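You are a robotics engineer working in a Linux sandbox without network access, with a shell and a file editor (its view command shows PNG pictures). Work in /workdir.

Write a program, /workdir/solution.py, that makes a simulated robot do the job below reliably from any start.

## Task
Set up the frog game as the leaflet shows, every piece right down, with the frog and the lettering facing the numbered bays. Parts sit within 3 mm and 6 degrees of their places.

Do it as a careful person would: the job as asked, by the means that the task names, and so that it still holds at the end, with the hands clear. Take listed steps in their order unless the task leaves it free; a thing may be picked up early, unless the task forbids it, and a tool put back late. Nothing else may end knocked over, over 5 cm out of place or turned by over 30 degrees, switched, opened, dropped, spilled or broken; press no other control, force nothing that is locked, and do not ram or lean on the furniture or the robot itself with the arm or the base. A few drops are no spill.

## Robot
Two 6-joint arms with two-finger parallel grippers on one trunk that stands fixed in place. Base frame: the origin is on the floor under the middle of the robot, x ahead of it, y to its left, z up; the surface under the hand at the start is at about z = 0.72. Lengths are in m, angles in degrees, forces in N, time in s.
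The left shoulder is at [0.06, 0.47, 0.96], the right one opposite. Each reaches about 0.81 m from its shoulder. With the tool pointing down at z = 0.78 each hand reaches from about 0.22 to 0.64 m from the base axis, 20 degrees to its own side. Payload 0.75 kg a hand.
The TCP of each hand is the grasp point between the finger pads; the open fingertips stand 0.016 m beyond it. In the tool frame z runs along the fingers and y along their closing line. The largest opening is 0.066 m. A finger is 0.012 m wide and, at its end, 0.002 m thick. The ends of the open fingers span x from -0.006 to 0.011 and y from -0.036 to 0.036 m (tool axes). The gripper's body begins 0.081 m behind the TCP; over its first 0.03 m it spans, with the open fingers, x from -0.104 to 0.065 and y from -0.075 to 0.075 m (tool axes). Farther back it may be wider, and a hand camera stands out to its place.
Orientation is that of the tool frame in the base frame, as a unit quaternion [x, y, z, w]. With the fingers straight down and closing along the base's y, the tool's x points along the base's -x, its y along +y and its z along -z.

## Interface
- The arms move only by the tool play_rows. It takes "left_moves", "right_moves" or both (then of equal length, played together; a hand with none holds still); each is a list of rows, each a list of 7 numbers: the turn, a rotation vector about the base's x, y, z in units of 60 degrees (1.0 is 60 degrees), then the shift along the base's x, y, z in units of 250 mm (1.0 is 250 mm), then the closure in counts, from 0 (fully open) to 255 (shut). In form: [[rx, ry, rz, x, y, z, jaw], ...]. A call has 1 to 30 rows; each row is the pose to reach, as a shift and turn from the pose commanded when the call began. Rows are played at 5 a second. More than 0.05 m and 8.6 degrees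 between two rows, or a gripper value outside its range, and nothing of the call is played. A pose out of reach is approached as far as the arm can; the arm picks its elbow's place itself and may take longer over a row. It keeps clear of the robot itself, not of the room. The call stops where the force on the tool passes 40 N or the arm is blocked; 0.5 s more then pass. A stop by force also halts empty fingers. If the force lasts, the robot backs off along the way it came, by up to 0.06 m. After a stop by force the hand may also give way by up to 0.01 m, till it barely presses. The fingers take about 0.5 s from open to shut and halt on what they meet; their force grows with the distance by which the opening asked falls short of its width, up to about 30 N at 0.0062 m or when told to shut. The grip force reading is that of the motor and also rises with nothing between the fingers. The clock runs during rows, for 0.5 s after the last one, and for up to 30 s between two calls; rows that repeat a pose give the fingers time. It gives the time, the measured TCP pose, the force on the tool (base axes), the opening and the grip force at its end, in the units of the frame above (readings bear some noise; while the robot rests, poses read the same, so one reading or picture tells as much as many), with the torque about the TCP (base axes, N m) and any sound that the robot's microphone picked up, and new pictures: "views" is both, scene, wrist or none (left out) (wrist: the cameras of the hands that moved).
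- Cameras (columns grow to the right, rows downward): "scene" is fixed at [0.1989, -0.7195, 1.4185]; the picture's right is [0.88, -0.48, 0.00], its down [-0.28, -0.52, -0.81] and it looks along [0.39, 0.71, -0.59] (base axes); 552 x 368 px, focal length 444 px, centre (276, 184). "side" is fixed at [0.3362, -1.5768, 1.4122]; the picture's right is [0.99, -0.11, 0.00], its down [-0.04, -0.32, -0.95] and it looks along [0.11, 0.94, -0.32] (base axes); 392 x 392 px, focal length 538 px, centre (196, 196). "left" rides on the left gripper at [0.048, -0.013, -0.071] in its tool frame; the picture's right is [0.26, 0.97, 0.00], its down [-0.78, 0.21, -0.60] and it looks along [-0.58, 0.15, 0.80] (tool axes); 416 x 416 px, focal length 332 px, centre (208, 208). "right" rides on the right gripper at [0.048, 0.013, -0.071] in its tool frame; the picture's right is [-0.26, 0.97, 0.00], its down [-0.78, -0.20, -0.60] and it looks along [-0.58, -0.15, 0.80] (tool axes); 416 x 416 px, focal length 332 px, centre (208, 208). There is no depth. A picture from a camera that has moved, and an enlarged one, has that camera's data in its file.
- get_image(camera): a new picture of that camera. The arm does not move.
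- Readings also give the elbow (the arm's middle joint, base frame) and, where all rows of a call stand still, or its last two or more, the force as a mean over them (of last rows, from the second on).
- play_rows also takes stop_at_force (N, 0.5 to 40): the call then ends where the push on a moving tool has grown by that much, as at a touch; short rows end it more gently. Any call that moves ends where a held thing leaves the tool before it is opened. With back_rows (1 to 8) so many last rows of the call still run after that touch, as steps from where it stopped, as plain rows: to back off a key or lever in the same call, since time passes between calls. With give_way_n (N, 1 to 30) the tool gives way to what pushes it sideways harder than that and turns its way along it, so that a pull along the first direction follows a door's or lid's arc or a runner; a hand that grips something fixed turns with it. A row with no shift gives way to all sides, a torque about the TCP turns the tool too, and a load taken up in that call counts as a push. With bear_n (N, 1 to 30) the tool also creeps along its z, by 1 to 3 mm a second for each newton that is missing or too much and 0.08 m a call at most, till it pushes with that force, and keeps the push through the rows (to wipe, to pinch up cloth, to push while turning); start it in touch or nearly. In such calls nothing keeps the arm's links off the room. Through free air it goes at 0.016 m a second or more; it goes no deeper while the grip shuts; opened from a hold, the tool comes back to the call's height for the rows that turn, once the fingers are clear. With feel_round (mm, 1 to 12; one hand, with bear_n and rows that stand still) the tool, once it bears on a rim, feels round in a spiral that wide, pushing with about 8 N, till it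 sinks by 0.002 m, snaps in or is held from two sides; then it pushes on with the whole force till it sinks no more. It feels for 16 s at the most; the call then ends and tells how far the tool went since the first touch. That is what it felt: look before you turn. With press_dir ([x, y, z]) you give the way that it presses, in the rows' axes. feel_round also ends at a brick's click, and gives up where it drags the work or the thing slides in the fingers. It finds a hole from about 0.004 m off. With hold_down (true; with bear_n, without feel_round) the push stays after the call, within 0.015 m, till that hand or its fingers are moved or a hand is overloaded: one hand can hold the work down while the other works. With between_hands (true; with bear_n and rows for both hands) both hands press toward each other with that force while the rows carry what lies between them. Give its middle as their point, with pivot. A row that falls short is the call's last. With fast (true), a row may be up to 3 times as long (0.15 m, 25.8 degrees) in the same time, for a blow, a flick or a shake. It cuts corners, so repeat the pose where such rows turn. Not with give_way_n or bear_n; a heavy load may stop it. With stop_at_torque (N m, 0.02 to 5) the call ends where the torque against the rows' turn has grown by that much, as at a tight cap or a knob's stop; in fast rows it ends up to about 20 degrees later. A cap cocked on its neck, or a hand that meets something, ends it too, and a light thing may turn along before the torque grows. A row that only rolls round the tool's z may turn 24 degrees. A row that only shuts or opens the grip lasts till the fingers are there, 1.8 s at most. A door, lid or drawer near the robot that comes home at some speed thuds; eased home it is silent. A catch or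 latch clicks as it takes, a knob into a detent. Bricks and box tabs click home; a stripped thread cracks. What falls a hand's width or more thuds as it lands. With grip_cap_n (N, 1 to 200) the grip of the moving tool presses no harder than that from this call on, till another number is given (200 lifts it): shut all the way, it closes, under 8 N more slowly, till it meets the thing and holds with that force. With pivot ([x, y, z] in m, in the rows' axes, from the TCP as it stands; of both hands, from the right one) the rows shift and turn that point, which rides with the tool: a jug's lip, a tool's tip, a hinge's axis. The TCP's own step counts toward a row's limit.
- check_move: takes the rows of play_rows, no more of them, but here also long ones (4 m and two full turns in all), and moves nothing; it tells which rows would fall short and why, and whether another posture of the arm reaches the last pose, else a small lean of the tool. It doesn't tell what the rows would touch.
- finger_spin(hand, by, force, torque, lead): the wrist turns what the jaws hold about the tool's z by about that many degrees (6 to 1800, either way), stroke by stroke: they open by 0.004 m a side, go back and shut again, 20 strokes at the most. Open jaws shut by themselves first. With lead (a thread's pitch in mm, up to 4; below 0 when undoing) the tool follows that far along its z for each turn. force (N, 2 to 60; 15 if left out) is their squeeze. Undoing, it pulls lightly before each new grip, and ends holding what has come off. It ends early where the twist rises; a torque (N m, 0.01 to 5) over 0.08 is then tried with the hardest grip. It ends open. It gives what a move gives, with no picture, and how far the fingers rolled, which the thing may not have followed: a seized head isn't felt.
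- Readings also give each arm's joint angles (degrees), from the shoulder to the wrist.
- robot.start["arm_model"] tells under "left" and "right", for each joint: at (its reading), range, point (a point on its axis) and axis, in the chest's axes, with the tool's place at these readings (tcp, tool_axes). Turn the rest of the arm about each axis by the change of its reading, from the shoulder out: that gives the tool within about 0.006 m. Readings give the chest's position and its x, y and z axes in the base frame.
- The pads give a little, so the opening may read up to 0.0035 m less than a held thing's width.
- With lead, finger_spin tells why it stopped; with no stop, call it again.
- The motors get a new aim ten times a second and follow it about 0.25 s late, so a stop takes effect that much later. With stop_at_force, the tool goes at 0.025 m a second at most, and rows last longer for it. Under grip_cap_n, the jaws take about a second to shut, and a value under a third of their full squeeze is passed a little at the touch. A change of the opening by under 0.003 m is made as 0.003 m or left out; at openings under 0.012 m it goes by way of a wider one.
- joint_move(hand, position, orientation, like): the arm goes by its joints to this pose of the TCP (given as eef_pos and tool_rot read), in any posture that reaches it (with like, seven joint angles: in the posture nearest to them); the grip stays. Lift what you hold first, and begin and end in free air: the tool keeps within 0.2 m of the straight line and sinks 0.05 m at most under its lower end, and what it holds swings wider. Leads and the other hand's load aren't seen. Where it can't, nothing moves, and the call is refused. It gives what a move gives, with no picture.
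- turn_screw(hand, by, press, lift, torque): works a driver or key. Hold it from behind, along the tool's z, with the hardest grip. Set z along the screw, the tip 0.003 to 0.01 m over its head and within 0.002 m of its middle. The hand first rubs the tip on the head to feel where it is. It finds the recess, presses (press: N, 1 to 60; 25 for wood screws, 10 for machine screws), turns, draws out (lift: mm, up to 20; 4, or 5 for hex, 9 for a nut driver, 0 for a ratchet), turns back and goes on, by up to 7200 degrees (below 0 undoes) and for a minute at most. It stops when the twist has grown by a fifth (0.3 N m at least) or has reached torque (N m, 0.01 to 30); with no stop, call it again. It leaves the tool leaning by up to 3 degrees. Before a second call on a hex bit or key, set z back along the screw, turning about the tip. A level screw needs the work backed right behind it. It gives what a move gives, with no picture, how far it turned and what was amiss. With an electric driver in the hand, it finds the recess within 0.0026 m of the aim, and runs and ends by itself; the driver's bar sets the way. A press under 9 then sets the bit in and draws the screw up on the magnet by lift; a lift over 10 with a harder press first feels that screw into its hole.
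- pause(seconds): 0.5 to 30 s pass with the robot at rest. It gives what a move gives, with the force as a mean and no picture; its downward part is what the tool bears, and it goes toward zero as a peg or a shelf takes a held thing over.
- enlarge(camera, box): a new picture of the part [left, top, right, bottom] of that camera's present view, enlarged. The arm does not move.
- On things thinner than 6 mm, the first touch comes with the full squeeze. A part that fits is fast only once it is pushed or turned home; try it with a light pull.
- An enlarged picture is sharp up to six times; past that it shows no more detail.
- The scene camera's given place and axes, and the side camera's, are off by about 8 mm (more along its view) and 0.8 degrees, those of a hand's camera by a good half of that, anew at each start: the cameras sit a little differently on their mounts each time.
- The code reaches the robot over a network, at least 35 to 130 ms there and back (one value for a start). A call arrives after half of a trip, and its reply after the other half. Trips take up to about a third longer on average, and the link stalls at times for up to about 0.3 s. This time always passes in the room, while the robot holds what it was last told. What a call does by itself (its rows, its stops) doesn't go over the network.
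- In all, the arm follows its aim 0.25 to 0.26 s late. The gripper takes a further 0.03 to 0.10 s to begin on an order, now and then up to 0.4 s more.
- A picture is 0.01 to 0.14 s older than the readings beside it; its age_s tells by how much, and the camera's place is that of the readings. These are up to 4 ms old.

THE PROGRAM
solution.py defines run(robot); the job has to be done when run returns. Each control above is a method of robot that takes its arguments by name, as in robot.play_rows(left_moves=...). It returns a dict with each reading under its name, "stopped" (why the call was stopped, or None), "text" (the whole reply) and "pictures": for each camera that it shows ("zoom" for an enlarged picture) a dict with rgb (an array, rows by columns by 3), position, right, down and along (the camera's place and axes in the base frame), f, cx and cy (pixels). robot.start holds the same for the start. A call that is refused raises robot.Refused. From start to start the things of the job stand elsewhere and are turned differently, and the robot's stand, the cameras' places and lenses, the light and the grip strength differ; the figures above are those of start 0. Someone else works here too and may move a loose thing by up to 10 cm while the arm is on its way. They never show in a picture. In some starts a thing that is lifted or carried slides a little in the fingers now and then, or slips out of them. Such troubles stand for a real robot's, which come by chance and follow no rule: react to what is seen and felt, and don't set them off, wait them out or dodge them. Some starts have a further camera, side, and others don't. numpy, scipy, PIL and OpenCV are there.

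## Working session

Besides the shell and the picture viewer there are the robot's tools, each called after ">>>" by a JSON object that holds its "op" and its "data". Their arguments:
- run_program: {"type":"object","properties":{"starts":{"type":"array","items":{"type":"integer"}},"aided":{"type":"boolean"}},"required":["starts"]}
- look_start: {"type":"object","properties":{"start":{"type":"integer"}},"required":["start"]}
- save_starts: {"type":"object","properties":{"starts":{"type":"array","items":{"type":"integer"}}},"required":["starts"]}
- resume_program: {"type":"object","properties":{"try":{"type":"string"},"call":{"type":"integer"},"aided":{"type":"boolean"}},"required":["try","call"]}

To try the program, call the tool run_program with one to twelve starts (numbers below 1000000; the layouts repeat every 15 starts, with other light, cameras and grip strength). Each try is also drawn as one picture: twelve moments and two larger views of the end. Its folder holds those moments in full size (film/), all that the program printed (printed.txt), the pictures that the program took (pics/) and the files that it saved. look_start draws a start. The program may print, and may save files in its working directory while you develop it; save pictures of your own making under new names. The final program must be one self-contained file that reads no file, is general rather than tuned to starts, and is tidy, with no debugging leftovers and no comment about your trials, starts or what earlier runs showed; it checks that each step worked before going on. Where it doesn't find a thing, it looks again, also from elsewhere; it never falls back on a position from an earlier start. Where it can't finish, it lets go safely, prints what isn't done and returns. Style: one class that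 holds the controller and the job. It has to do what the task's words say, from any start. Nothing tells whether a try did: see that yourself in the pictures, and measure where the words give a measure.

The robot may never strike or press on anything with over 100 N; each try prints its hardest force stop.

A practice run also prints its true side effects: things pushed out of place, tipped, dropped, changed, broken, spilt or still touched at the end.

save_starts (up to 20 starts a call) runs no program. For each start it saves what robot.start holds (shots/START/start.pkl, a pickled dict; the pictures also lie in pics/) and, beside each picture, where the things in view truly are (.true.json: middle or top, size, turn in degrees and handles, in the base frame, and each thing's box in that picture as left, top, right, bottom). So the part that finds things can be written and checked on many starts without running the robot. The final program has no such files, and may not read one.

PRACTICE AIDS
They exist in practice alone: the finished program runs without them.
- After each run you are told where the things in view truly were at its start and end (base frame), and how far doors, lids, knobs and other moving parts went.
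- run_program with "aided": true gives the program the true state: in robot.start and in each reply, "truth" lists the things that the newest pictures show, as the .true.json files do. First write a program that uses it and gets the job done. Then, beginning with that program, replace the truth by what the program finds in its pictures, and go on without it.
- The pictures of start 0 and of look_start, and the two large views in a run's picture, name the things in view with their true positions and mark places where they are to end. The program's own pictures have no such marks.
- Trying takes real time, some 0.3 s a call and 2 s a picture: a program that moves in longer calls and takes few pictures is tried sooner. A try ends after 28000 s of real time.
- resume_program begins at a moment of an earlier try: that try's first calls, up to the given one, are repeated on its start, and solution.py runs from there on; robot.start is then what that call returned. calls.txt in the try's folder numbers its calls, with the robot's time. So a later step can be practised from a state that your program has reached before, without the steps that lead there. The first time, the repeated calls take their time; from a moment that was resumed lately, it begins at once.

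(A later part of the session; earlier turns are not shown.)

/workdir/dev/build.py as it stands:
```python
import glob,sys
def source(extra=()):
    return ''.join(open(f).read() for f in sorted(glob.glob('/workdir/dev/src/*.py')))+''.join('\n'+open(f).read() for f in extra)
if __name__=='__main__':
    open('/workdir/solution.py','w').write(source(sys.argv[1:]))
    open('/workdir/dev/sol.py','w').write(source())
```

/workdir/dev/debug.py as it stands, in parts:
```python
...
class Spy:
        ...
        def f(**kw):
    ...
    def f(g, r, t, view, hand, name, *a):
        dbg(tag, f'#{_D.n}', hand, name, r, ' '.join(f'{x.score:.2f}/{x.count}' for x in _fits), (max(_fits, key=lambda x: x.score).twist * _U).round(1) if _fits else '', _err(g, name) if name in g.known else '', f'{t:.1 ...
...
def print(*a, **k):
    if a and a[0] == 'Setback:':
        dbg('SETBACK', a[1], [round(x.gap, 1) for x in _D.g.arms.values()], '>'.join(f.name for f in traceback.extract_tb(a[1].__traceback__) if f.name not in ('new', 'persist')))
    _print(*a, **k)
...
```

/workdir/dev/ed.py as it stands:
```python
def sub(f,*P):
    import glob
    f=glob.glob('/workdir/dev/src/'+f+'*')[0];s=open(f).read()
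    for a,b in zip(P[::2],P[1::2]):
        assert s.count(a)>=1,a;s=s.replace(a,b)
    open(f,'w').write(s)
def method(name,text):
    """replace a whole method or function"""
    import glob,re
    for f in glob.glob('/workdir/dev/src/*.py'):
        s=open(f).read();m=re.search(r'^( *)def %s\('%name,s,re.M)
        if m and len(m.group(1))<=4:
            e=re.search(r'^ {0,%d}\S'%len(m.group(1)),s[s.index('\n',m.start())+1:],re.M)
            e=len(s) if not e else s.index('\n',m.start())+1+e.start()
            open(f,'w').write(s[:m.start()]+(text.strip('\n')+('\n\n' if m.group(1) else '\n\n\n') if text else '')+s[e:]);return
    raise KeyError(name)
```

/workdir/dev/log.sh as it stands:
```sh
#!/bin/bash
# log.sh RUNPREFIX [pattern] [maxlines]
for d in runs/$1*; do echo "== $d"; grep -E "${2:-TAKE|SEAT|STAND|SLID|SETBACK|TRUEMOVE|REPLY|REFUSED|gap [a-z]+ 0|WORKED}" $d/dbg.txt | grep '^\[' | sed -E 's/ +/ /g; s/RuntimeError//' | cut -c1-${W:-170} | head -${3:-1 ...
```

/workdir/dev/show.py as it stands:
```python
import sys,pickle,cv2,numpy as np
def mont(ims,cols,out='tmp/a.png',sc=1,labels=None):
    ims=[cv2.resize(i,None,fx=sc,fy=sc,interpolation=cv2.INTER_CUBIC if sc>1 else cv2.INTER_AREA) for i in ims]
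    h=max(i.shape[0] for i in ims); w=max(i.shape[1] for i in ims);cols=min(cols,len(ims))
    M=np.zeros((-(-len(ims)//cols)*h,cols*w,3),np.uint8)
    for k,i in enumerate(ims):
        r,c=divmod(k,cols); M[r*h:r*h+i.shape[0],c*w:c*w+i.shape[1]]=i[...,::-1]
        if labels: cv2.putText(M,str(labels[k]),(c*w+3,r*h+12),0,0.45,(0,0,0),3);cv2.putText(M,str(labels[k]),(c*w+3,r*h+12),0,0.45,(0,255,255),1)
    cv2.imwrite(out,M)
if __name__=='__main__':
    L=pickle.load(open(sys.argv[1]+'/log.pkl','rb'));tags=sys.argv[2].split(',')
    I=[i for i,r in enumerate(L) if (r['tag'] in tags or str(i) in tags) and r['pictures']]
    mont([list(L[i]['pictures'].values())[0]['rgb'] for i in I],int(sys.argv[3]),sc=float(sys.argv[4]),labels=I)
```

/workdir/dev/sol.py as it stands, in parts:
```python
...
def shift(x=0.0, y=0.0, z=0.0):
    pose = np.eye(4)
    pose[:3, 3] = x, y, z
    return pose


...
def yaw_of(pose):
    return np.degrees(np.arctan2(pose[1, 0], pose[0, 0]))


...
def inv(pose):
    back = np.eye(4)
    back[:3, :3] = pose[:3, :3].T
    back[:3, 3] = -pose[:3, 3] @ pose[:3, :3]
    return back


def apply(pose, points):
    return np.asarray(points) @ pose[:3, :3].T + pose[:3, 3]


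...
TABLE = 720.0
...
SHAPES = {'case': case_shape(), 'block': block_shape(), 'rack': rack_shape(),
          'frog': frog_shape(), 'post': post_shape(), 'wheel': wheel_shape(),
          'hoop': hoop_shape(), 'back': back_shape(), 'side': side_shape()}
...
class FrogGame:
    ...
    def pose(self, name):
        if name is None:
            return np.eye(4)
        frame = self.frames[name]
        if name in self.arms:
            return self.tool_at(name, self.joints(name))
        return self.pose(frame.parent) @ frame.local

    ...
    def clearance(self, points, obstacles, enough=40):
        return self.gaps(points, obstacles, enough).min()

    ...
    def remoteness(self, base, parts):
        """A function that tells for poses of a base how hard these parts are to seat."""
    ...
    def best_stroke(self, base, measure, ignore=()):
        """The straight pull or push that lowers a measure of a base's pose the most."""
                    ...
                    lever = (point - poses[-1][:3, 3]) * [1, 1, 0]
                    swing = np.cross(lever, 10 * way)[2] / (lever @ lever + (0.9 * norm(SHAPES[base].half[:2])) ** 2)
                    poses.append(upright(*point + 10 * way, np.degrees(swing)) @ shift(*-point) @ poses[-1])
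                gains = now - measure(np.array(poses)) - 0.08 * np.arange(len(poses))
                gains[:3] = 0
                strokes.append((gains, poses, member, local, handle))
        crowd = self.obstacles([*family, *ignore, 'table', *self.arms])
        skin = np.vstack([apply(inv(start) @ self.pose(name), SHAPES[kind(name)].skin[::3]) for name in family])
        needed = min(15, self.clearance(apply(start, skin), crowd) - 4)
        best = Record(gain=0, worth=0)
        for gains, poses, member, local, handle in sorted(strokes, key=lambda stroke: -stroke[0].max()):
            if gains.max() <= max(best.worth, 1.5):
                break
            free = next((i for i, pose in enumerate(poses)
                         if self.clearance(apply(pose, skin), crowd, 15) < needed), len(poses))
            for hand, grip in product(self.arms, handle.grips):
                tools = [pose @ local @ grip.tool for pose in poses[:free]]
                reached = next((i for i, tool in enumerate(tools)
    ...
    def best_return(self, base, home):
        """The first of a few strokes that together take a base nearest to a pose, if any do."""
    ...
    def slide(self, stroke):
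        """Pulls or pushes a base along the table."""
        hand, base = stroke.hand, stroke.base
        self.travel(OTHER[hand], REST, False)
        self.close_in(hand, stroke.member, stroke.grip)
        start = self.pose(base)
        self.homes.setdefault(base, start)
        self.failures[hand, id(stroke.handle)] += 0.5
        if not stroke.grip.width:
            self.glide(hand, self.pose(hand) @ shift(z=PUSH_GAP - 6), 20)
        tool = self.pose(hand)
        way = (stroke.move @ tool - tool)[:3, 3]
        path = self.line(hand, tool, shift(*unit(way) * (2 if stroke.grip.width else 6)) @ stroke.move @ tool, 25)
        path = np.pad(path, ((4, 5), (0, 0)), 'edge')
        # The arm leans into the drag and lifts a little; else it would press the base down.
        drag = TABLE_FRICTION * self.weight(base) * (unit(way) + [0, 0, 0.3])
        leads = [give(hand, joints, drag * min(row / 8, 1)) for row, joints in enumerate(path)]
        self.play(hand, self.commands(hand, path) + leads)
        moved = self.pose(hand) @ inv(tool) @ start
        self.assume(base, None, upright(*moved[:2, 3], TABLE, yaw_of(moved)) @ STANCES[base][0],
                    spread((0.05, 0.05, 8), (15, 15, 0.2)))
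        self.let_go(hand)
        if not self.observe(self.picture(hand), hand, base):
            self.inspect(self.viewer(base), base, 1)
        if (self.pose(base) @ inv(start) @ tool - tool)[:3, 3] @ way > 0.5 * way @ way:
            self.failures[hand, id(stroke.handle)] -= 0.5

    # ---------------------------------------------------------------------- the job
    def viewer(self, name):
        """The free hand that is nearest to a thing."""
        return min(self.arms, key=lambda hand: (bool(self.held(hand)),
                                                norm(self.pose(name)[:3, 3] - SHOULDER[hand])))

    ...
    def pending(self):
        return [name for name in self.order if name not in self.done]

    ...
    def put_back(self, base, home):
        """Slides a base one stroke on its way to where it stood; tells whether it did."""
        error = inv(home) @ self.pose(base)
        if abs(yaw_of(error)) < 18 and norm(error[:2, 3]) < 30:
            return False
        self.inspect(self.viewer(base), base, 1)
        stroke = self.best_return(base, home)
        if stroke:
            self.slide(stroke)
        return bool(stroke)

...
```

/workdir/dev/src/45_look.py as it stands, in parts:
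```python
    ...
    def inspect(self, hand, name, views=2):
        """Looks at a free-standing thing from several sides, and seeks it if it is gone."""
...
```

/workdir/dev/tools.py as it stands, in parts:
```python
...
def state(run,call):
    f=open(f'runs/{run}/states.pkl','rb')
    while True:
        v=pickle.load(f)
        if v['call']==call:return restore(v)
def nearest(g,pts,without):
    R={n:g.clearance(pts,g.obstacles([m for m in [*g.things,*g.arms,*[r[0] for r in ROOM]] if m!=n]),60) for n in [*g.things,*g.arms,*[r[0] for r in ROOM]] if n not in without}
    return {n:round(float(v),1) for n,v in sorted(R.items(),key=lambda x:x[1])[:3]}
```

```bash
cd /workdir; cat > tmp/e.py <<'E'
import sys;sys.path.insert(0,'dev')
from ed import *
sub('50',"""        needed = min(15, self.clearance(apply(start, skin), crowd) - 4)
""","""        # Halfway up a low holder, points tell how deep they would run into it.
        skin[:, 2] = np.maximum(skin[:, 2], TABLE + 11 - start[2, 3])
        needed = np.clip(self.clearance(apply(start, skin), crowd) - 4, -8, 15)
""")
sub('80',"""        error = inv(home) @ self.pose(base)
        if abs(yaw_of(error)) < 18 and norm(error[:2, 3]) < 30:
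            return False
        self.inspect(self.viewer(base), base, 1)
        stroke = self.best_return(base, home)
""","""        self.inspect(self.viewer(base), base, 1)
        error = inv(home) @ self.pose(base)
        stroke = (abs(yaw_of(error)) > 18 or norm(error[:2, 3]) > 30) and self.best_return(base, home)
""")
E
python3 tmp/e.py; cat > tmp/a.py <<'E'
import sys;sys.path.insert(0,'dev')
from tools import *
g=state('050_start377',75)
p=g.pose('case');S=SHAPES['case'].skin[::3].copy();S[:,2]=np.maximum(S[:,2],-51);print(len(S))
for s in (0,5,10,20,40,80): print(s,nearest(g,apply(shift(y=-s)@p,S),['case','table',*g.arms]))
b=[n for n in g.pending() if 'board' not in n];print(b)
k=g.best_stroke('case',g.remoteness('case',b));print(k.gain,(k.move@p)[:3,3] if k.gain else '')
E
OMP_NUM_THREADS=1 python3 tmp/a.py; grep -n "def inspect" -A22 dev/src/45_look.py; sed -n 1,40p dev/kn.py | cut -c1-160
```

```text
412
0 {'block': -0.4, 'post 1': 25.7, 'hoop 1': 46.4}
5 {'block': -2.3, 'post 1': 21.2, 'hoop 1': 41.8}
10 {'block': -7.3, 'post 1': 16.8, 'hoop 1': 37.3}
20 {'block': -11.1, 'post 1': 6.8, 'hoop 1': 28.8}
40 {'block': -11.1, 'post 1': -0.1, 'hoop 1': 9.5}
80 {'block': -11.1, 'post 1': -2.8, 'post 2': -2.0}
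['frog', 'post 1', 'post 2', 'wheel', 'hoop 1', 'hoop 2']
11.601358141602844 [356.99 -42.64 782.  ]
286:    def inspect(self, hand, name, views=2):
287-        """Looks at a free-standing thing from several sides, and seeks it if it is gone."""
288-        earlier = []
289-        size = norm(SHAPES[kind(name)].half)
290-        for _ in range(views + 4):
291-            if not any(self.face(hand, self.landmarks(name), (160 + 0.6 * size, far + 0.6 * size), (low, 80),
292-                                 earlier, self.family(name)[name == 'case':])
293-                       for far, low in ((260, 35), (480, 20))):
294-                raise Setback(f'cannot get a view of the {name}')
295-            view = self.picture(hand, self.landmarks(name))
296-            seen = self.observe(view, hand, name)
297-            if not seen and name in BASES and self.observe(view, hand, name, bare=True):
298-                self.count_riders(view, hand, name)
299-            earlier.append(self.joints(hand))
300-            views -= bool(seen and (self.facing or name != 'back board'))
301-            if views == 0:
302-                return
303-            if seen is False and not self.discover(self.picture(hand), hand, name):
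304-                self.seek([name], hand)
305-        if name in self.lost:
306-            self.lose(name)
307-        raise Setback(f'cannot make out the {name}')
308-
# noisy kinematic simulation: python3 dev/kn.py first last [step]
import sys,io,contextlib
args=sys.argv[1:];sys.argv=sys.argv[:1]
from ksim import *
import os
DROP=[n for n in SEATS if kind(n) in os.environ.get('DROP','').split()]
class N(K):
    def free(s,b):
        fam=s.family(b);pts=np.vstack([apply(s.pose(n),SHAPES[kind(n)].skin) for n in fam])
        return s.clearance(pts,s.obstacles([*fam,'table',*s.arms]))
    def slide(s,k):
        P0=s.pose(k.base);s.homes.setdefault(k.base,P0);P=k.move@P0;t=log(inv(P0)@P);r=s.rng
        for _ in range(20):
            Q=P0@exp(t*r.uniform(.88,1.03)*np.r_[1,1,r.uniform(.5,1.3),1,1,1])@upright(*r.normal(size=2)*5,0,r.normal()*2.5)
            s.frames[k.base].local=Q
            if s.free(k.base)>0:break
        else: s.frames[k.base].local=Q=P
        for n in ('frog','wheel',*PACKED):
            if s.frames[n].parent is None:
                for _ in range(60):
                    c=apply(s.pose(n),SHAPES[kind(n)].skin)
                    if s.overhang(c,k.base).min()>0:break
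                    s.frames[n].local=shift(*unit((Q-P0)[:3,3])*4)@s.pose(n)
        s.log.append(f"[{k.hand[0]} {'pull' if k.grip.width else 'push'} {k.base} {Q[0,3]:.0f},{Q[1,3]:.0f},{yaw_of(Q):.0f}]")
    def take(s,h,n,grip):
        P=s.pose(n);K.take(s,h,n,grip)
        if s.drops.get(n):
            s.drops[n]-=1;r=s.rng;m=apply(P,SHAPES[kind(n)].centre)
            for _ in range(300):
                c=m[:2]+r.normal(size=2)*50;b=next((b for b in BASES if s.overhang(np.r_[c,0],b)<-10),None)
                st=STANCES[kind(n)];Q=upright(*c,s.pose(b)[2,3] if b else 720,r.uniform(0,360))@st[r.integers(len(st))]
                if s.clearance(apply(Q,SHAPES[kind(n)].skin)+[0,0,2],s.obstacles([n,'table',*s.arms]))>1:break
            s.assume(n,b,inv(s.pose(b))@Q,spread(0,0));s.log.append(f'DROP{c.round()}{b or ""}');raise Setback('dropped')
    def relax(s,h):pass
    def clear_hands(s):pass
    def shove(s,b,far,yaw):
        P=s.pose(b)
        for _ in range(50):
            a=s.rng.uniform(0,6.3);s.frames[b].local=shift(far*np.cos(a),far*np.sin(a))@P@turn('z',s.rng.uniform(-yaw,yaw))
            if s.free(b)>3:return
```

```bash
cd /workdir; python3 -c "
import sys;sys.path.insert(0,'dev')
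import tools"; (OMP_NUM_THREADS=1 MOVE=0.3 timeout 560 python3 dev/kn.py 4000 4015 > tmp/k3.txt 2>&1 &) ; OMP_NUM_THREADS=1 MOVE=0.3 timeout 560 python3 dev/kn.py 4015 4030 > tmp/k4.txt 2>&1; sleep 10; cat tmp/k3.txt tmp/k4.txt | cut -c1-110
```

```text
4000 10 ok  {'case': (26, 10), 'rack': (34, 7)} 6 slides 19 s  
4001 11 ok  {'case': (10, 6)} 5 slides 11 s  
4002 12 ok  {'case': (12, 10)} 3 slides 5 s  
4003 13 ok  {'case': (9, 7)} 3 slides 6 s  
4004 14 ok  {'case': (8, 0)} 4 slides 7 s  
4005 0 ok  {'case': (5, 8)} 2 slides 6 s  
4006 1 ok  {'case': (21, 4), 'rack': (19, 4)} 6 slides 6 s  
4007 2 ok  {'case': (21, 4), 'rack': (14, 4)} 6 slides 15 s  
4008 3 ok  {'case': (2, 4)} 3 slides 7 s  
4009 4 ok  {'case': (6, 11)} 2 slides 8 s  
4010 5 ok  {'case': (10, 2)} 2 slides 2 s  
4011 6 ok  {'case': (8, 16), 'rack': (3, 0)} 9 slides 15 s  
4012 7 ok  {'case': (7, 1)} 4 slides 6 s  
4013 8 ok  {'case': (14, 6), 'block': (16, 6)} 4 slides 13 s  
4014 9 ok  {'case': (5, 3)} 5 slides 28 s  
4015 10 ok  {'case': (20, 7), 'rack': (24, 2)} 5 slides 23 s  
4016 11 ok  {'case': (1, 10)} 4 slides 11 s  
4017 12 ok  {'case': (4, 13)} 3 slides 6 s  
4018 13 ok  {'case': (16, 1)} 7 slides 20 s  
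4019 14 ok  {'case': (6, 6)} 4 slides 6 s  
4020 0 ok  {'case': (4, 2)} 2 slides 5 s  
4021 1 ok  {'rack': (3, 3), 'case': (7, 0)} 5 slides 4 s  
4022 2 ok  {'case': (21, 5)} 4 slides 8 s  
4023 3 ok  {'case': (18, 14)} 3 slides 10 s  
4024 4 ok  {'case': (6, 3), 'block': (15, 3)} 10 slides 19 s  
4025 5 ok  {'case': (6, 5), 'rack': (3, 3)} 6 slides 7 s  
4026 6 ok  {'case': (11, 10), 'rack': (20, 3)} 9 slides 11 s  
4027 7 ok  {'case': (7, 0)} 4 slides 8 s  
4028 8 ok  {'case': (5, 4), 'block': (5, 0)} 5 slides 16 s  
4029 9 ok  {'case': (11, 1), 'rack': (27, 4)} 7 slides 13 s  
```

```bash
cd /workdir; cp -r dev/src keep/src_051; python3 dev/build.py; cp solution.py keep/solution_051_clean.py; wc solution.py; grep -nE "dbg|pickle|open\(|truth|aided|start [0-9]|trial|run [0-9]" solution.py | head; awk 'length>120' solution.py | wc -l; python3 -c "
import ast,re
s=open('solution.py').read();t=ast.parse(s)
names=[n.name for n in ast.walk(t) if isinstance(n,ast.FunctionDef)]+[x.id for n in t.body if isinstance(n,ast.Assign) for y in n.targets for x in ast.walk(y) if isinstance(x,ast.Name)]
print('unused',[n for n in set(names) if len(re.findall(r'\b'+n+r'\b',s))<2]);print([n.name for n in t.body if isinstance(n,ast.ClassDef)])"
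```

```text
  2358  14662 122313 solution.py
1158:        size, trials = 2 * rim_cells + 1, []
1180:                trials += sorted(best, key=lambda trial: -trial[0])[:1]
1181:        return [pose for _, pose in sorted(trials, key=lambda trial: -trial[0])]
1946:        fit, pose = max(zip(fits, poses), key=lambda trial: trial[0].matched)
0
unused ['__init__', 'wrap']
['FrogGame']
```

>>> {"op": "run_program", "data": {"starts": [382,383,384,385,386,387,388,389,390,391,392,393], "aided": false}}

```text
start 382: the program ran to its end; ended at 1279 s after 507 calls; force stops 0; side effects: none; picture: runs/051_start382/film.png
truly, at the start (base frame, m): frog game case middle [0.547, 0.036, 0.751], turned -95.0 degrees; back board middle [0.531, 0.361, 0.795], turned -93.0 degrees; side board middle [0.476, 0.364, 0.778], turned -93.0 degrees; side board middle [0.421, 0.367, 0.778], turned -93.0 degrees; brass hoop middle [0.45, -0.202, 0.763], turned -98.0 degrees; mill post middle [0.533, -0.188, 0.758], turned -98.0 degrees; brass hoop middle [0.438, -0.291, 0.763], turned -98.0 degrees; mill post middle [0.526, -0.237, 0.758], turned -98.0 degrees; mill wheel middle [0.672, -0.223, 0.735], turned 69.0 degrees; iron frog middle [0.284, 0.004, 0.765], turned 97.0 degrees; board rack middle [0.476, 0.364, 0.731], turned -93.0 degrees; fittings block middle [0.489, -0.252, 0.731], turned -98.0 degrees
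truly, at the end (base frame, m): frog game case middle [0.54, 0.021, 0.751], turned -94.0 degrees; back board middle [0.643, 0.013, 0.834], turned -94.0 degrees; side board middle [0.544, -0.105, 0.817], turned -4.0 degrees; side board middle [0.563, 0.144, 0.817], turned -4.0 degrees; brass hoop middle [0.484, 0.105, 0.802], turned 86.0 degrees; mill post middle [0.473, 0.057, 0.797], turned -94.0 degrees; brass hoop middle [0.472, -0.054, 0.802], turned 86.0 degrees; mill post middle [0.468, -0.005, 0.797], turned -94.0 degrees; mill wheel middle [0.471, 0.027, 0.816], turned 85.0 degrees; iron frog middle [0.574, 0.018, 0.812], turned -94.0 degrees; board rack middle [0.476, 0.364, 0.731], turned -93.0 degrees
Setback: the wheel is not where it was
Setback: the hoop 1 did not go in
The game is set up.

start 383: the program ran to its end; ended at 894 s after 380 calls; force stops 0; side effects: none; picture: runs/051_start383/film.png
truly, at the start (base frame, m): frog game case middle [0.336, 0.105, 0.751], turned -107.0 degrees; back board middle [0.549, 0.424, 0.795], turned -93.0 degrees; side board middle [0.494, 0.427, 0.778], turned -93.0 degrees; side board middle [0.439, 0.43, 0.778], turned -93.0 degrees; brass hoop middle [0.537, -0.105, 0.763], turned -88.0 degrees; mill post middle [0.616, -0.077, 0.758], turned -88.0 degrees; brass hoop middle [0.541, -0.195, 0.763], turned -88.0 degrees; mill post middle [0.618, -0.127, 0.758], turned -88.0 degrees; mill wheel middle [0.536, 0.057, 0.735], turned -104.0 degrees; iron frog middle [0.307, -0.197, 0.765], turned 175.0 degrees; board rack middle [0.494, 0.427, 0.731], turned -93.0 degrees
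truly, at the end (base frame, m): frog game case middle [0.322, 0.105, 0.751], turned -100.0 degrees; back board middle [0.549, 0.424, 0.795], turned -93.0 degrees; side board middle [0.494, 0.427, 0.778], turned -93.0 degrees; side board middle [0.439, 0.43, 0.778], turned -93.0 degrees; brass hoop middle [0.533, -0.115, 0.763], turned -86.0 degrees; mill post middle [0.258, 0.148, 0.797], turned -100.0 degrees; brass hoop middle [0.539, -0.204, 0.763], turned -85.0 degrees; mill post middle [0.248, 0.087, 0.797], turned 80.0 degrees; mill wheel middle [0.664, 0.02, 0.735], turned 113.0 degrees; iron frog middle [0.355, 0.1, 0.812], turned -100.0 degrees; board rack middle [0.494, 0.427, 0.731], turned -93.0 degrees
Setback: the fingers did not close on the wheel as they should
Setback: cannot get at the wheel
Setback: cannot get at the wheel
Setback: cannot get at the wheel
Setback: cannot get at the wheel
Setback: cannot get at the wheel
Setback: cannot get at the wheel
Setback: cannot get at the wheel
Setback: cannot get at the wheel
Setback: cannot get at the wheel
Setback: cannot get at the wheel
Setback: cannot get at the wheel
Setback: cannot get at the wheel
Setback: cannot get at the wheel
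Not done: wheel, hoop 1, hoop 2, back board, side board 2, side board 1

start 384: the program ran to its end; ended at 1370 s after 544 calls; force stops 0; side effects: none; picture: runs/051_start384/film.png
truly, at the start (base frame, m): frog game case middle [0.556, 0.105, 0.751], turned 97.0 degrees; back board middle [0.647, 0.426, 0.795], turned -75.0 degrees; side board middle [0.594, 0.412, 0.778], turned -75.0 degrees; side board middle [0.541, 0.399, 0.778], turned -75.0 degrees; brass hoop middle [0.45, -0.118, 0.763], turned -97.0 degrees; mill post middle [0.532, -0.103, 0.758], turned -97.0 degrees; brass hoop middle [0.439, -0.207, 0.763], turned -97.0 degrees; mill post middle [0.526, -0.152, 0.758], turned -97.0 degrees; mill wheel middle [0.707, -0.224, 0.735], turned -169.0 degrees; iron frog middle [0.582, -0.34, 0.765], turned -101.0 degrees
truly, at the end (base frame, m): frog game case middle [0.54, 0.094, 0.751], turned 102.0 degrees; back board middle [0.439, 0.072, 0.834], turned 103.0 degrees; side board middle [0.5, 0.213, 0.817], turned -168.0 degrees; side board middle [0.554, -0.031, 0.817], turned -168.0 degrees; brass hoop middle [0.618, 0.029, 0.802], turned -77.0 degrees; mill post middle [0.615, 0.079, 0.797], turned -78.0 degrees; brass hoop middle [0.583, 0.185, 0.802], turned 102.0 degrees; mill post middle [0.602, 0.14, 0.797], turned -78.0 degrees; mill wheel middle [0.607, 0.11, 0.816], turned -77.0 degrees; iron frog middle [0.507, 0.087, 0.812], turned 102.0 degrees
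Setback: the left arm was stopped
The game is set up.

start 385: the program ran to its end; ended at 1418 s after 581 calls; force stops 0; side effects: none; picture: runs/051_start385/film.png
truly, at the start (base frame, m): frog game case middle [0.467, 0.123, 0.751], turned -172.0 degrees; back board middle [0.645, 0.413, 0.795], turned -101.0 degrees; side board middle [0.591, 0.423, 0.778], turned -101.0 degrees; side board middle [0.537, 0.434, 0.778], turned -101.0 degrees; brass hoop middle [0.388, -0.156, 0.763], turned -99.0 degrees; mill post middle [0.471, -0.144, 0.758], turned -99.0 degrees; brass hoop middle [0.373, -0.245, 0.763], turned -99.0 degrees; mill post middle [0.463, -0.194, 0.758], turned -99.0 degrees; mill wheel middle [0.597, -0.261, 0.735], turned 81.0 degrees; iron frog middle [0.581, -0.093, 0.765], turned 31.0 degrees; fittings block middle [0.425, -0.208, 0.731], turned -99.0 degrees
truly, at the end (base frame, m): frog game case middle [0.457, 0.116, 0.751], turned -173.0 degrees; back board middle [0.471, 0.014, 0.834], turned -173.0 degrees; side board middle [0.335, 0.086, 0.817], turned -83.0 degrees; side board middle [0.583, 0.119, 0.817], turned -83.0 degrees; brass hoop middle [0.529, 0.188, 0.802], turned -172.0 degrees; mill post middle [0.48, 0.189, 0.797], turned 7.0 degrees; brass hoop middle [0.37, 0.167, 0.802], turned 7.0 degrees; mill post middle [0.418, 0.181, 0.797], turned 7.0 degrees; mill wheel middle [0.45, 0.185, 0.816], turned 7.0 degrees; iron frog middle [0.462, 0.082, 0.812], turned -172.0 degrees
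The game is set up.

start 386: the program ran to its end; ended at 1288 s after 533 calls; force stops 0; side effects: none; picture: runs/051_start386/film.png
truly, at the start (base frame, m): frog game case middle [0.478, 0.019, 0.751], turned -91.0 degrees; back board middle [0.508, 0.355, 0.795], turned -108.0 degrees; side board middle [0.456, 0.372, 0.778], turned -108.0 degrees; side board middle [0.404, 0.389, 0.778], turned -108.0 degrees; brass hoop middle [0.4, -0.213, 0.763], turned -90.0 degrees; mill post middle [0.48, -0.188, 0.758], turned -90.0 degrees; brass hoop middle [0.4, -0.303, 0.763], turned -90.0 degrees; mill post middle [0.48, -0.238, 0.758], turned -90.0 degrees; mill wheel middle [0.584, -0.241, 0.735], turned -82.0 degrees; iron frog middle [0.766, -0.259, 0.765], turned -116.0 degrees; fittings block middle [0.445, -0.258, 0.731], turned -90.0 degrees; board rack middle [0.456, 0.372, 0.731], turned -108.0 degrees
truly, at the end (base frame, m): frog game case middle [0.496, 0.021, 0.751], turned -83.0 degrees; back board middle [0.598, 0.033, 0.834], turned -83.0 degrees; side board middle [0.525, -0.101, 0.817], turned 7.0 degrees; side board middle [0.494, 0.147, 0.817], turned 7.0 degrees; brass hoop middle [0.425, 0.092, 0.802], turned -83.0 degrees; mill post middle [0.424, 0.043, 0.797], turned -83.0 degrees; brass hoop middle [0.444, -0.066, 0.802], turned 97.0 degrees; mill post middle [0.431, -0.018, 0.797], turned -83.0 degrees; mill wheel middle [0.427, 0.013, 0.816], turned -83.0 degrees; iron frog middle [0.53, 0.025, 0.812], turned -83.0 degrees; board rack middle [0.456, 0.372, 0.731], turned -108.0 degrees; fittings block middle [0.445, -0.258, 0.731], turned -90.0 degrees
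Setback: the frog is not where it was
Setback: the frog has turned in the fingers
The game is set up.

start 387: the program ran to its end; ended at 971 s after 400 calls; force stops 0; side effects: none; picture: runs/051_start387/film.png
truly, at the start (base frame, m): frog game case middle [0.38, 0.058, 0.751], turned -99.0 degrees; back board middle [0.574, 0.37, 0.795], turned -109.0 degrees; side board middle [0.522, 0.387, 0.778], turned -109.0 degrees; side board middle [0.469, 0.405, 0.778], turned -109.0 degrees; brass hoop middle [0.579, -0.245, 0.763], turned -82.0 degrees; mill post middle [0.655, -0.209, 0.758], turned -82.0 degrees; brass hoop middle [0.591, -0.334, 0.763], turned -82.0 degrees; mill post middle [0.662, -0.259, 0.758], turned -82.0 degrees; mill wheel middle [0.458, -0.198, 0.735], turned -78.0 degrees; iron frog middle [0.319, -0.173, 0.765], turned 168.0 degrees; fittings block middle [0.63, -0.283, 0.731], turned -82.0 degrees
truly, at the end (base frame, m): frog game case middle [0.381, 0.059, 0.751], turned -104.0 degrees; back board middle [0.48, 0.034, 0.834], turned -104.0 degrees; side board middle [0.363, -0.066, 0.817], turned -14.0 degrees; side board middle [0.424, 0.177, 0.817], turned -14.0 degrees; brass hoop middle [0.34, 0.151, 0.802], turned -104.0 degrees; mill post middle [0.321, 0.106, 0.797], turned -104.0 degrees; brass hoop middle [0.301, -0.003, 0.802], turned 76.0 degrees; mill post middle [0.306, 0.046, 0.797], turned -104.0 degrees; mill wheel middle [0.313, 0.076, 0.816], turned -104.0 degrees; iron frog middle [0.413, 0.051, 0.812], turned -104.0 degrees
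The game is set up.

start 388: the program ran to its end; ended at 1061 s after 453 calls; force stops 0; side effects: none; picture: runs/051_start388/film.png
truly, at the start (base frame, m): frog game case middle [0.495, -0.062, 0.751], turned 21.0 degrees; back board middle [0.446, 0.246, 0.795], turned -102.0 degrees; side board middle [0.392, 0.257, 0.778], turned -102.0 degrees; side board middle [0.338, 0.268, 0.778], turned -102.0 degrees; brass hoop middle [0.449, -0.326, 0.763], turned -91.0 degrees; mill post middle [0.529, -0.302, 0.758], turned -91.0 degrees; brass hoop middle [0.447, -0.416, 0.763], turned -91.0 degrees; mill post middle [0.528, -0.352, 0.758], turned -91.0 degrees; mill wheel middle [0.71, -0.333, 0.735], turned 150.0 degrees; iron frog middle [0.526, -0.427, 0.773], turned -91.0 degrees; board rack middle [0.392, 0.257, 0.731], turned -102.0 degrees; fittings block middle [0.493, -0.372, 0.731], turned -91.0 degrees
truly, at the end (base frame, m): frog game case middle [0.505, 0.007, 0.751], turned 16.0 degrees; back board middle [0.477, 0.106, 0.834], turned 16.0 degrees; side board middle [0.622, 0.054, 0.817], turned 106.0 degrees; side board middle [0.381, -0.014, 0.817], turned 106.0 degrees; brass hoop middle [0.445, -0.074, 0.802], turned 16.0 degrees; mill post middle [0.494, -0.069, 0.797], turned 16.0 degrees; brass hoop middle [0.599, -0.031, 0.802], turned -164.0 degrees; mill post middle [0.554, -0.052, 0.797], turned 16.0 degrees; mill wheel middle [0.524, -0.06, 0.816], turned -164.0 degrees; iron frog middle [0.496, 0.04, 0.812], turned 16.0 degrees; board rack middle [0.392, 0.257, 0.731], turned -102.0 degrees; fittings block middle [0.493, -0.372, 0.731], turned -91.0 degrees
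Setback: the case is not where it was
The game is set up.

start 389: the program ran to its end; ended at 1112 s after 452 calls; force stops 0; side effects: none; picture: runs/051_start389/film.png
truly, at the start (base frame, m): frog game case middle [0.508, 0.064, 0.751], turned -98.0 degrees; back board middle [0.483, 0.376, 0.795], turned -118.0 degrees; side board middle [0.434, 0.402, 0.778], turned -118.0 degrees; side board middle [0.386, 0.428, 0.778], turned -118.0 degrees; brass hoop middle [0.378, -0.167, 0.763], turned -95.0 degrees; mill post middle [0.46, -0.149, 0.758], turned -95.0 degrees; brass hoop middle [0.37, -0.257, 0.763], turned -95.0 degrees; mill post middle [0.456, -0.199, 0.758], turned -95.0 degrees; mill wheel middle [0.559, -0.203, 0.735], turned -158.0 degrees; iron frog middle [0.563, -0.374, 0.765], turned 172.0 degrees; fittings block middle [0.419, -0.216, 0.731], turned -95.0 degrees; board rack middle [0.434, 0.402, 0.731], turned -118.0 degrees
truly, at the end (base frame, m): frog game case middle [0.514, 0.049, 0.751], turned -109.0 degrees; back board middle [0.611, 0.016, 0.834], turned -109.0 degrees; side board middle [0.486, -0.073, 0.817], turned -19.0 degrees; side board middle [0.567, 0.163, 0.817], turned -19.0 degrees; brass hoop middle [0.481, 0.145, 0.802], turned -109.0 degrees; mill post middle [0.458, 0.101, 0.797], turned 71.0 degrees; brass hoop middle [0.429, -0.006, 0.802], turned 71.0 degrees; mill post middle [0.437, 0.043, 0.797], turned -109.0 degrees; mill wheel middle [0.448, 0.072, 0.816], turned -109.0 degrees; iron frog middle [0.546, 0.038, 0.812], turned -109.0 degrees; board rack middle [0.434, 0.402, 0.731], turned -118.0 degrees
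The game is set up.

start 390: the program ran to its end; ended at 1085 s after 440 calls; force stops 0; side effects: none; picture: runs/051_start390/film.png
truly, at the start (base frame, m): frog game case middle [0.503, 0.09, 0.751], turned 3.0 degrees; back board middle [0.582, 0.418, 0.795], turned -75.0 degrees; side board middle [0.529, 0.404, 0.778], turned -75.0 degrees; side board middle [0.476, 0.389, 0.778], turned -75.0 degrees; brass hoop middle [0.443, -0.202, 0.763], turned -108.0 degrees; mill post middle [0.527, -0.203, 0.758], turned -108.0 degrees; brass hoop middle [0.416, -0.288, 0.763], turned -108.0 degrees; mill post middle [0.512, -0.25, 0.758], turned -108.0 degrees; mill wheel middle [0.53, -0.09, 0.735], turned -174.0 degrees; iron frog middle [0.779, -0.27, 0.765], turned 12.0 degrees; fittings block middle [0.472, -0.259, 0.731], turned -108.0 degrees
truly, at the end (base frame, m): frog game case middle [0.508, 0.089, 0.751], turned 3.0 degrees; back board middle [0.503, 0.192, 0.834], turned 3.0 degrees; side board middle [0.632, 0.108, 0.817], turned 93.0 degrees; side board middle [0.383, 0.096, 0.817], turned 93.0 degrees; brass hoop middle [0.431, 0.023, 0.802], turned 3.0 degrees; mill post middle [0.48, 0.017, 0.797], turned 2.0 degrees; brass hoop middle [0.591, 0.03, 0.802], turned -177.0 degrees; mill post middle [0.542, 0.02, 0.797], turned -178.0 degrees; mill wheel middle [0.511, 0.019, 0.816], turned -178.0 degrees; iron frog middle [0.507, 0.122, 0.812], turned 2.0 degrees
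Setback: the frog is not where it was
The game is set up.

start 391: the program ran to its end; ended at 1172 s after 486 calls; force stops 0; side effects: none; picture: runs/051_start391/film.png
truly, at the start (base frame, m): frog game case middle [0.47, -0.042, 0.751], turned 80.0 degrees; back board middle [0.716, 0.306, 0.795], turned -79.0 degrees; side board middle [0.662, 0.295, 0.778], turned -79.0 degrees; side board middle [0.608, 0.284, 0.778], turned -79.0 degrees; brass hoop middle [0.514, -0.284, 0.763], turned -100.0 degrees; mill post middle [0.598, -0.274, 0.758], turned -100.0 degrees; brass hoop middle [0.498, -0.373, 0.763], turned -100.0 degrees; mill post middle [0.589, -0.323, 0.758], turned -100.0 degrees; mill wheel middle [0.702, -0.284, 0.735], turned 16.0 degrees; iron frog middle [0.405, -0.281, 0.765], turned -14.0 degrees; fittings block middle [0.551, -0.337, 0.731], turned -100.0 degrees
truly, at the end (base frame, m): frog game case middle [0.47, -0.048, 0.751], turned 79.0 degrees; back board middle [0.369, -0.029, 0.834], turned 79.0 degrees; side board middle [0.48, 0.077, 0.817], turned 169.0 degrees; side board middle [0.432, -0.168, 0.817], turned 169.0 degrees; brass hoop middle [0.515, -0.138, 0.802], turned 79.0 degrees; mill post middle [0.532, -0.092, 0.797], turned -101.0 degrees; brass hoop middle [0.546, 0.019, 0.802], turned -101.0 degrees; mill post middle [0.544, -0.031, 0.797], turned -101.0 degrees; mill wheel middle [0.537, -0.061, 0.816], turned 79.0 degrees; iron frog middle [0.437, -0.042, 0.812], turned 79.0 degrees
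The game is set up.

start 392: the program ran to its end; ended at 1227 s after 514 calls; force stops 1, the hardest at 40 N; side effects: none; picture: runs/051_start392/film.png
truly, at the start (base frame, m): frog game case middle [0.536, -0.022, 0.751], turned -91.0 degrees; back board middle [0.594, 0.265, 0.795], turned -106.0 degrees; side board middle [0.542, 0.28, 0.778], turned -106.0 degrees; side board middle [0.489, 0.295, 0.778], turned -106.0 degrees; brass hoop middle [0.386, -0.232, 0.763], turned -92.0 degrees; mill post middle [0.467, -0.21, 0.758], turned -92.0 degrees; brass hoop middle [0.383, -0.322, 0.763], turned -92.0 degrees; mill post middle [0.465, -0.26, 0.758], turned -92.0 degrees; mill wheel middle [0.735, -0.305, 0.735], turned 77.0 degrees; iron frog middle [0.566, -0.394, 0.765], turned -89.0 degrees; fittings block middle [0.43, -0.279, 0.731], turned -92.0 degrees; board rack middle [0.542, 0.28, 0.731], turned -106.0 degrees
truly, at the end (base frame, m): frog game case middle [0.515, -0.031, 0.751], turned -100.0 degrees; back board middle [0.616, -0.048, 0.834], turned -100.0 degrees; side board middle [0.506, -0.156, 0.817], turned -10.0 degrees; side board middle [0.55, 0.091, 0.817], turned -10.0 degrees; brass hoop middle [0.468, 0.059, 0.802], turned -100.0 degrees; mill post middle [0.452, 0.012, 0.797], turned 80.0 degrees; brass hoop middle [0.44, -0.098, 0.802], turned -100.0 degrees; mill post middle [0.44, -0.048, 0.797], turned -99.0 degrees; mill wheel middle [0.446, -0.018, 0.816], turned 80.0 degrees; iron frog middle [0.548, -0.036, 0.812], turned -100.0 degrees; fittings block middle [0.429, -0.281, 0.731], turned -91.0 degrees
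The game is set up.

start 393: the program ran to its end; ended at 1150 s after 447 calls; force stops 0; side effects: none; picture: runs/051_start393/film.png
truly, at the start (base frame, m): frog game case middle [0.553, 0.032, 0.751], turned 6.0 degrees; back board middle [0.504, 0.311, 0.795], turned -93.0 degrees; side board middle [0.449, 0.314, 0.778], turned -93.0 degrees; side board middle [0.394, 0.318, 0.778], turned -93.0 degrees; brass hoop middle [0.465, -0.19, 0.763], turned -121.0 degrees; mill post middle [0.547, -0.21, 0.758], turned -121.0 degrees; brass hoop middle [0.419, -0.267, 0.763], turned -121.0 degrees; mill post middle [0.521, -0.253, 0.758], turned -121.0 degrees; mill wheel middle [0.673, -0.159, 0.735], turned -85.0 degrees; iron frog middle [0.746, -0.279, 0.765], turned -151.0 degrees; fittings block middle [0.481, -0.252, 0.731], turned -121.0 degrees; board rack middle [0.449, 0.314, 0.731], turned -93.0 degrees
truly, at the end (base frame, m): frog game case middle [0.546, 0.035, 0.751], turned 11.0 degrees; back board middle [0.526, 0.137, 0.834], turned 11.0 degrees; side board middle [0.666, 0.072, 0.817], turned 101.0 degrees; side board middle [0.42, 0.026, 0.817], turned 101.0 degrees; brass hoop middle [0.478, -0.04, 0.802], turned -169.0 degrees; mill post middle [0.528, -0.039, 0.797], turned 11.0 degrees; brass hoop middle [0.636, -0.01, 0.802], turned 11.0 degrees; mill post middle [0.589, -0.027, 0.797], turned -169.0 degrees; mill wheel middle [0.56, -0.033, 0.816], turned -169.0 degrees; iron frog middle [0.539, 0.069, 0.812], turned 11.0 degrees; board rack middle [0.449, 0.314, 0.731], turned -93.0 degrees
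The game is set up.
```

View /workdir/runs/051_start383/film.png

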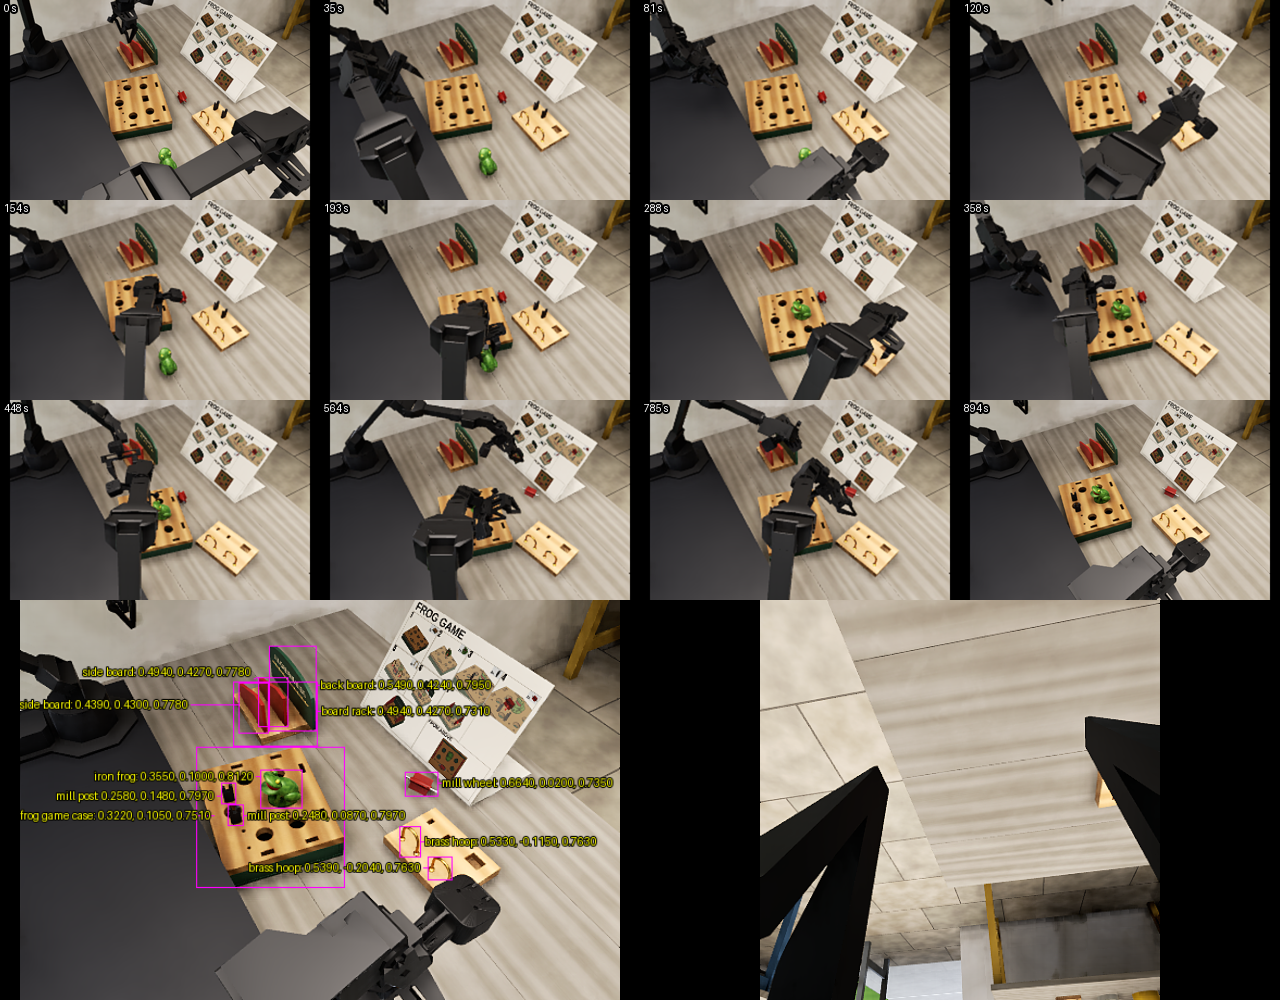

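```bash
cd /workdir; rm -rf 051_start*; python3 dev/build.py dev/debug.py
```

```text
(no output)
```

>>> {"op": "run_program", "data": {"starts": [383], "aided": true}}

```text
start 383: the program ran to its end; ended at 1194 s after 481 calls; force stops 0; side effects: none; picture: runs/052_start383/film.png
truly, at the start (base frame, m): frog game case middle [0.336, 0.105, 0.751], turned -107.0 degrees; back board middle [0.549, 0.424, 0.795], turned -93.0 degrees; side board middle [0.494, 0.427, 0.778], turned -93.0 degrees; side board middle [0.439, 0.43, 0.778], turned -93.0 degrees; brass hoop middle [0.537, -0.105, 0.763], turned -88.0 degrees; mill post middle [0.616, -0.077, 0.758], turned -88.0 degrees; brass hoop middle [0.541, -0.195, 0.763], turned -88.0 degrees; mill post middle [0.618, -0.127, 0.758], turned -88.0 degrees; mill wheel middle [0.536, 0.057, 0.735], turned -104.0 degrees; iron frog middle [0.307, -0.197, 0.765], turned 175.0 degrees; board rack middle [0.494, 0.427, 0.731], turned -93.0 degrees
truly, at the end (base frame, m): frog game case middle [0.324, 0.103, 0.751], turned -100.0 degrees; back board middle [0.426, 0.085, 0.834], turned -100.0 degrees; side board middle [0.316, -0.023, 0.817], turned -10.0 degrees; side board middle [0.36, 0.223, 0.817], turned -10.0 degrees; brass hoop middle [0.278, 0.193, 0.802], turned -100.0 degrees; mill post middle [0.261, 0.146, 0.797], turned -100.0 degrees; brass hoop middle [0.249, 0.035, 0.802], turned 80.0 degrees; mill post middle [0.25, 0.084, 0.797], turned -100.0 degrees; mill wheel middle [0.256, 0.116, 0.816], turned -100.0 degrees; iron frog middle [0.358, 0.097, 0.812], turned -100.0 degrees; board rack middle [0.494, 0.427, 0.731], turned -93.0 degrees
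Setback: the wheel has turned in the fingers
The game is set up.
calls 481 pics 152 cpu 60
```

```bash
cd /workdir; rm -rf 052_start*; W=150 dev/log.sh 052_start383 'wheel' 40 | grep -E "TAKE|SEAT|STAND|TRUEMOVE|SETBACK"; awk '{print}' runs/051_start383/calls.txt | sed -n '190,232p' | cut -c1-110; ls runs/051_start383/pics | grep png | sed -n '60,90p' | tr '\n' ' '
```

```text
[183 452s] TAKE left wheel w 6 cost 8.19 z [ 0.14 -0.58 -0.8 ] (538.2,51.9,734.9 y-104.3)
[192 482s] STAND left wheel (333.5,223.8,734.9 y171.9)
[197 496s] SETBACK the wheel has turned in the fingers [5.0, 66.0] set_up>advance>fetch>put_down>stand>check_hold
[200 501s] STAND left wheel (579.3,123.6,734.9 y-70.2)
[213 545s] TRUEMOVE wheel [579. 128. 782.] [579. 128. 735.] -71.0 0
[213 545s] TAKE left wheel w 30 cost 1.44 z [ 0.16 -0.47 -0.87] (580.8,123.1,734.9 y-71.3)
[223 571s] SEAT left wheel case (285.7,10.2,815.5 y-105.8)
190 485.9 s play_rows
191 487.5 s play_rows
192 490.0 s play_rows
193 493.4 s play_rows
194 496.2 s play_rows
195 497.8 s play_rows
196 497.9 s get_image
197 503.7 s play_rows
198 506.0 s play_rows
199 506.1 s get_image
200 510.2 s play_rows
201 510.2 s get_image
202 514.1 s play_rows
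203 514.2 s enlarge
204 521.0 s play_rows
205 521.8 s play_rows
206 521.9 s enlarge
207 527.7 s play_rows
208 527.8 s enlarge
209 530.7 s play_rows
210 530.8 s enlarge
211 534.1 s play_rows
212 534.2 s enlarge
213 538.6 s play_rows
214 538.7 s enlarge
215 542.9 s play_rows
216 543.0 s enlarge
217 548.3 s play_rows
218 548.4 s enlarge
219 550.8 s play_rows
220 550.9 s enlarge
221 554.6 s play_rows
222 554.7 s enlarge
223 558.5 s play_rows
224 558.6 s get_image
225 563.6 s play_rows
226 563.7 s enlarge
227 568.6 s play_rows
228 568.7 s enlarge
229 571.3 s play_rows
230 571.4 s enlarge
231 575.1 s play_rows
232 575.2 s enlarge
208_zoom.png 209_right.png 214_zoom.png 215_zoom.png 217_zoom.png 223_zoom.png 225_zoom.png 233_right.png 237_left.png 239_left.png 241_zoom.png 244_zoom.png 246_zoom.png 249_zoom.png 251_zoom.png 253_zoom.png 255_zoom.png 257_zoom.png 259_zoom.png 261_zoom.png 263_left.png 266_zoom.png 268_zoom.png 270_zoom.png 272_zoom.png 274_zoom.png 276_zoom.png 278_right.png 280_zoom.png 283_zoom.png 285_zoom.png 
```

```bash
cd /workdir; sed -n '176,190p' runs/051_start383/calls.txt | cut -c1-60 | tr '\n' ';'; ls runs/051_start383/pics | grep png | sed -n '50,60p' | tr '\n' ' '; python3 - <<'E'
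import glob,cv2,numpy as np
F=sorted(glob.glob('runs/051_start383/pics/*.png'))[51:59]
ims=[cv2.putText(cv2.resize(cv2.imread(f),(300,300)),f.split('/')[-1],(4,18),0,.6,(0,0,255),2) for f in F]
cv2.imwrite('tmp/m.png',np.vstack([np.hstack(ims[:4]),np.hstack(ims[4:])]))
E
```

```text
176 444.8 s play_rows;177 448.2 s play_rows;178 448.3 s enlarge;179 448.5 s enlarge;180 452.7 s play_rows;181 452.9 s enlarge;182 461.4 s play_rows;183 468.4 s play_rows;184 475.1 s play_rows;185 477.2 s play_rows;186 477.5 s enlarge;187 480.1 s play_rows;188 480.2 s enlarge;189 484.1 s play_rows;190 485.9 s play_rows;171_right.png 176_zoom.png 177_zoom.png 180_zoom.png 184_zoom.png 186_zoom.png 196_zoom.png 201_zoom.png 203_zoom.png 204_right.png 208_zoom.png 
```

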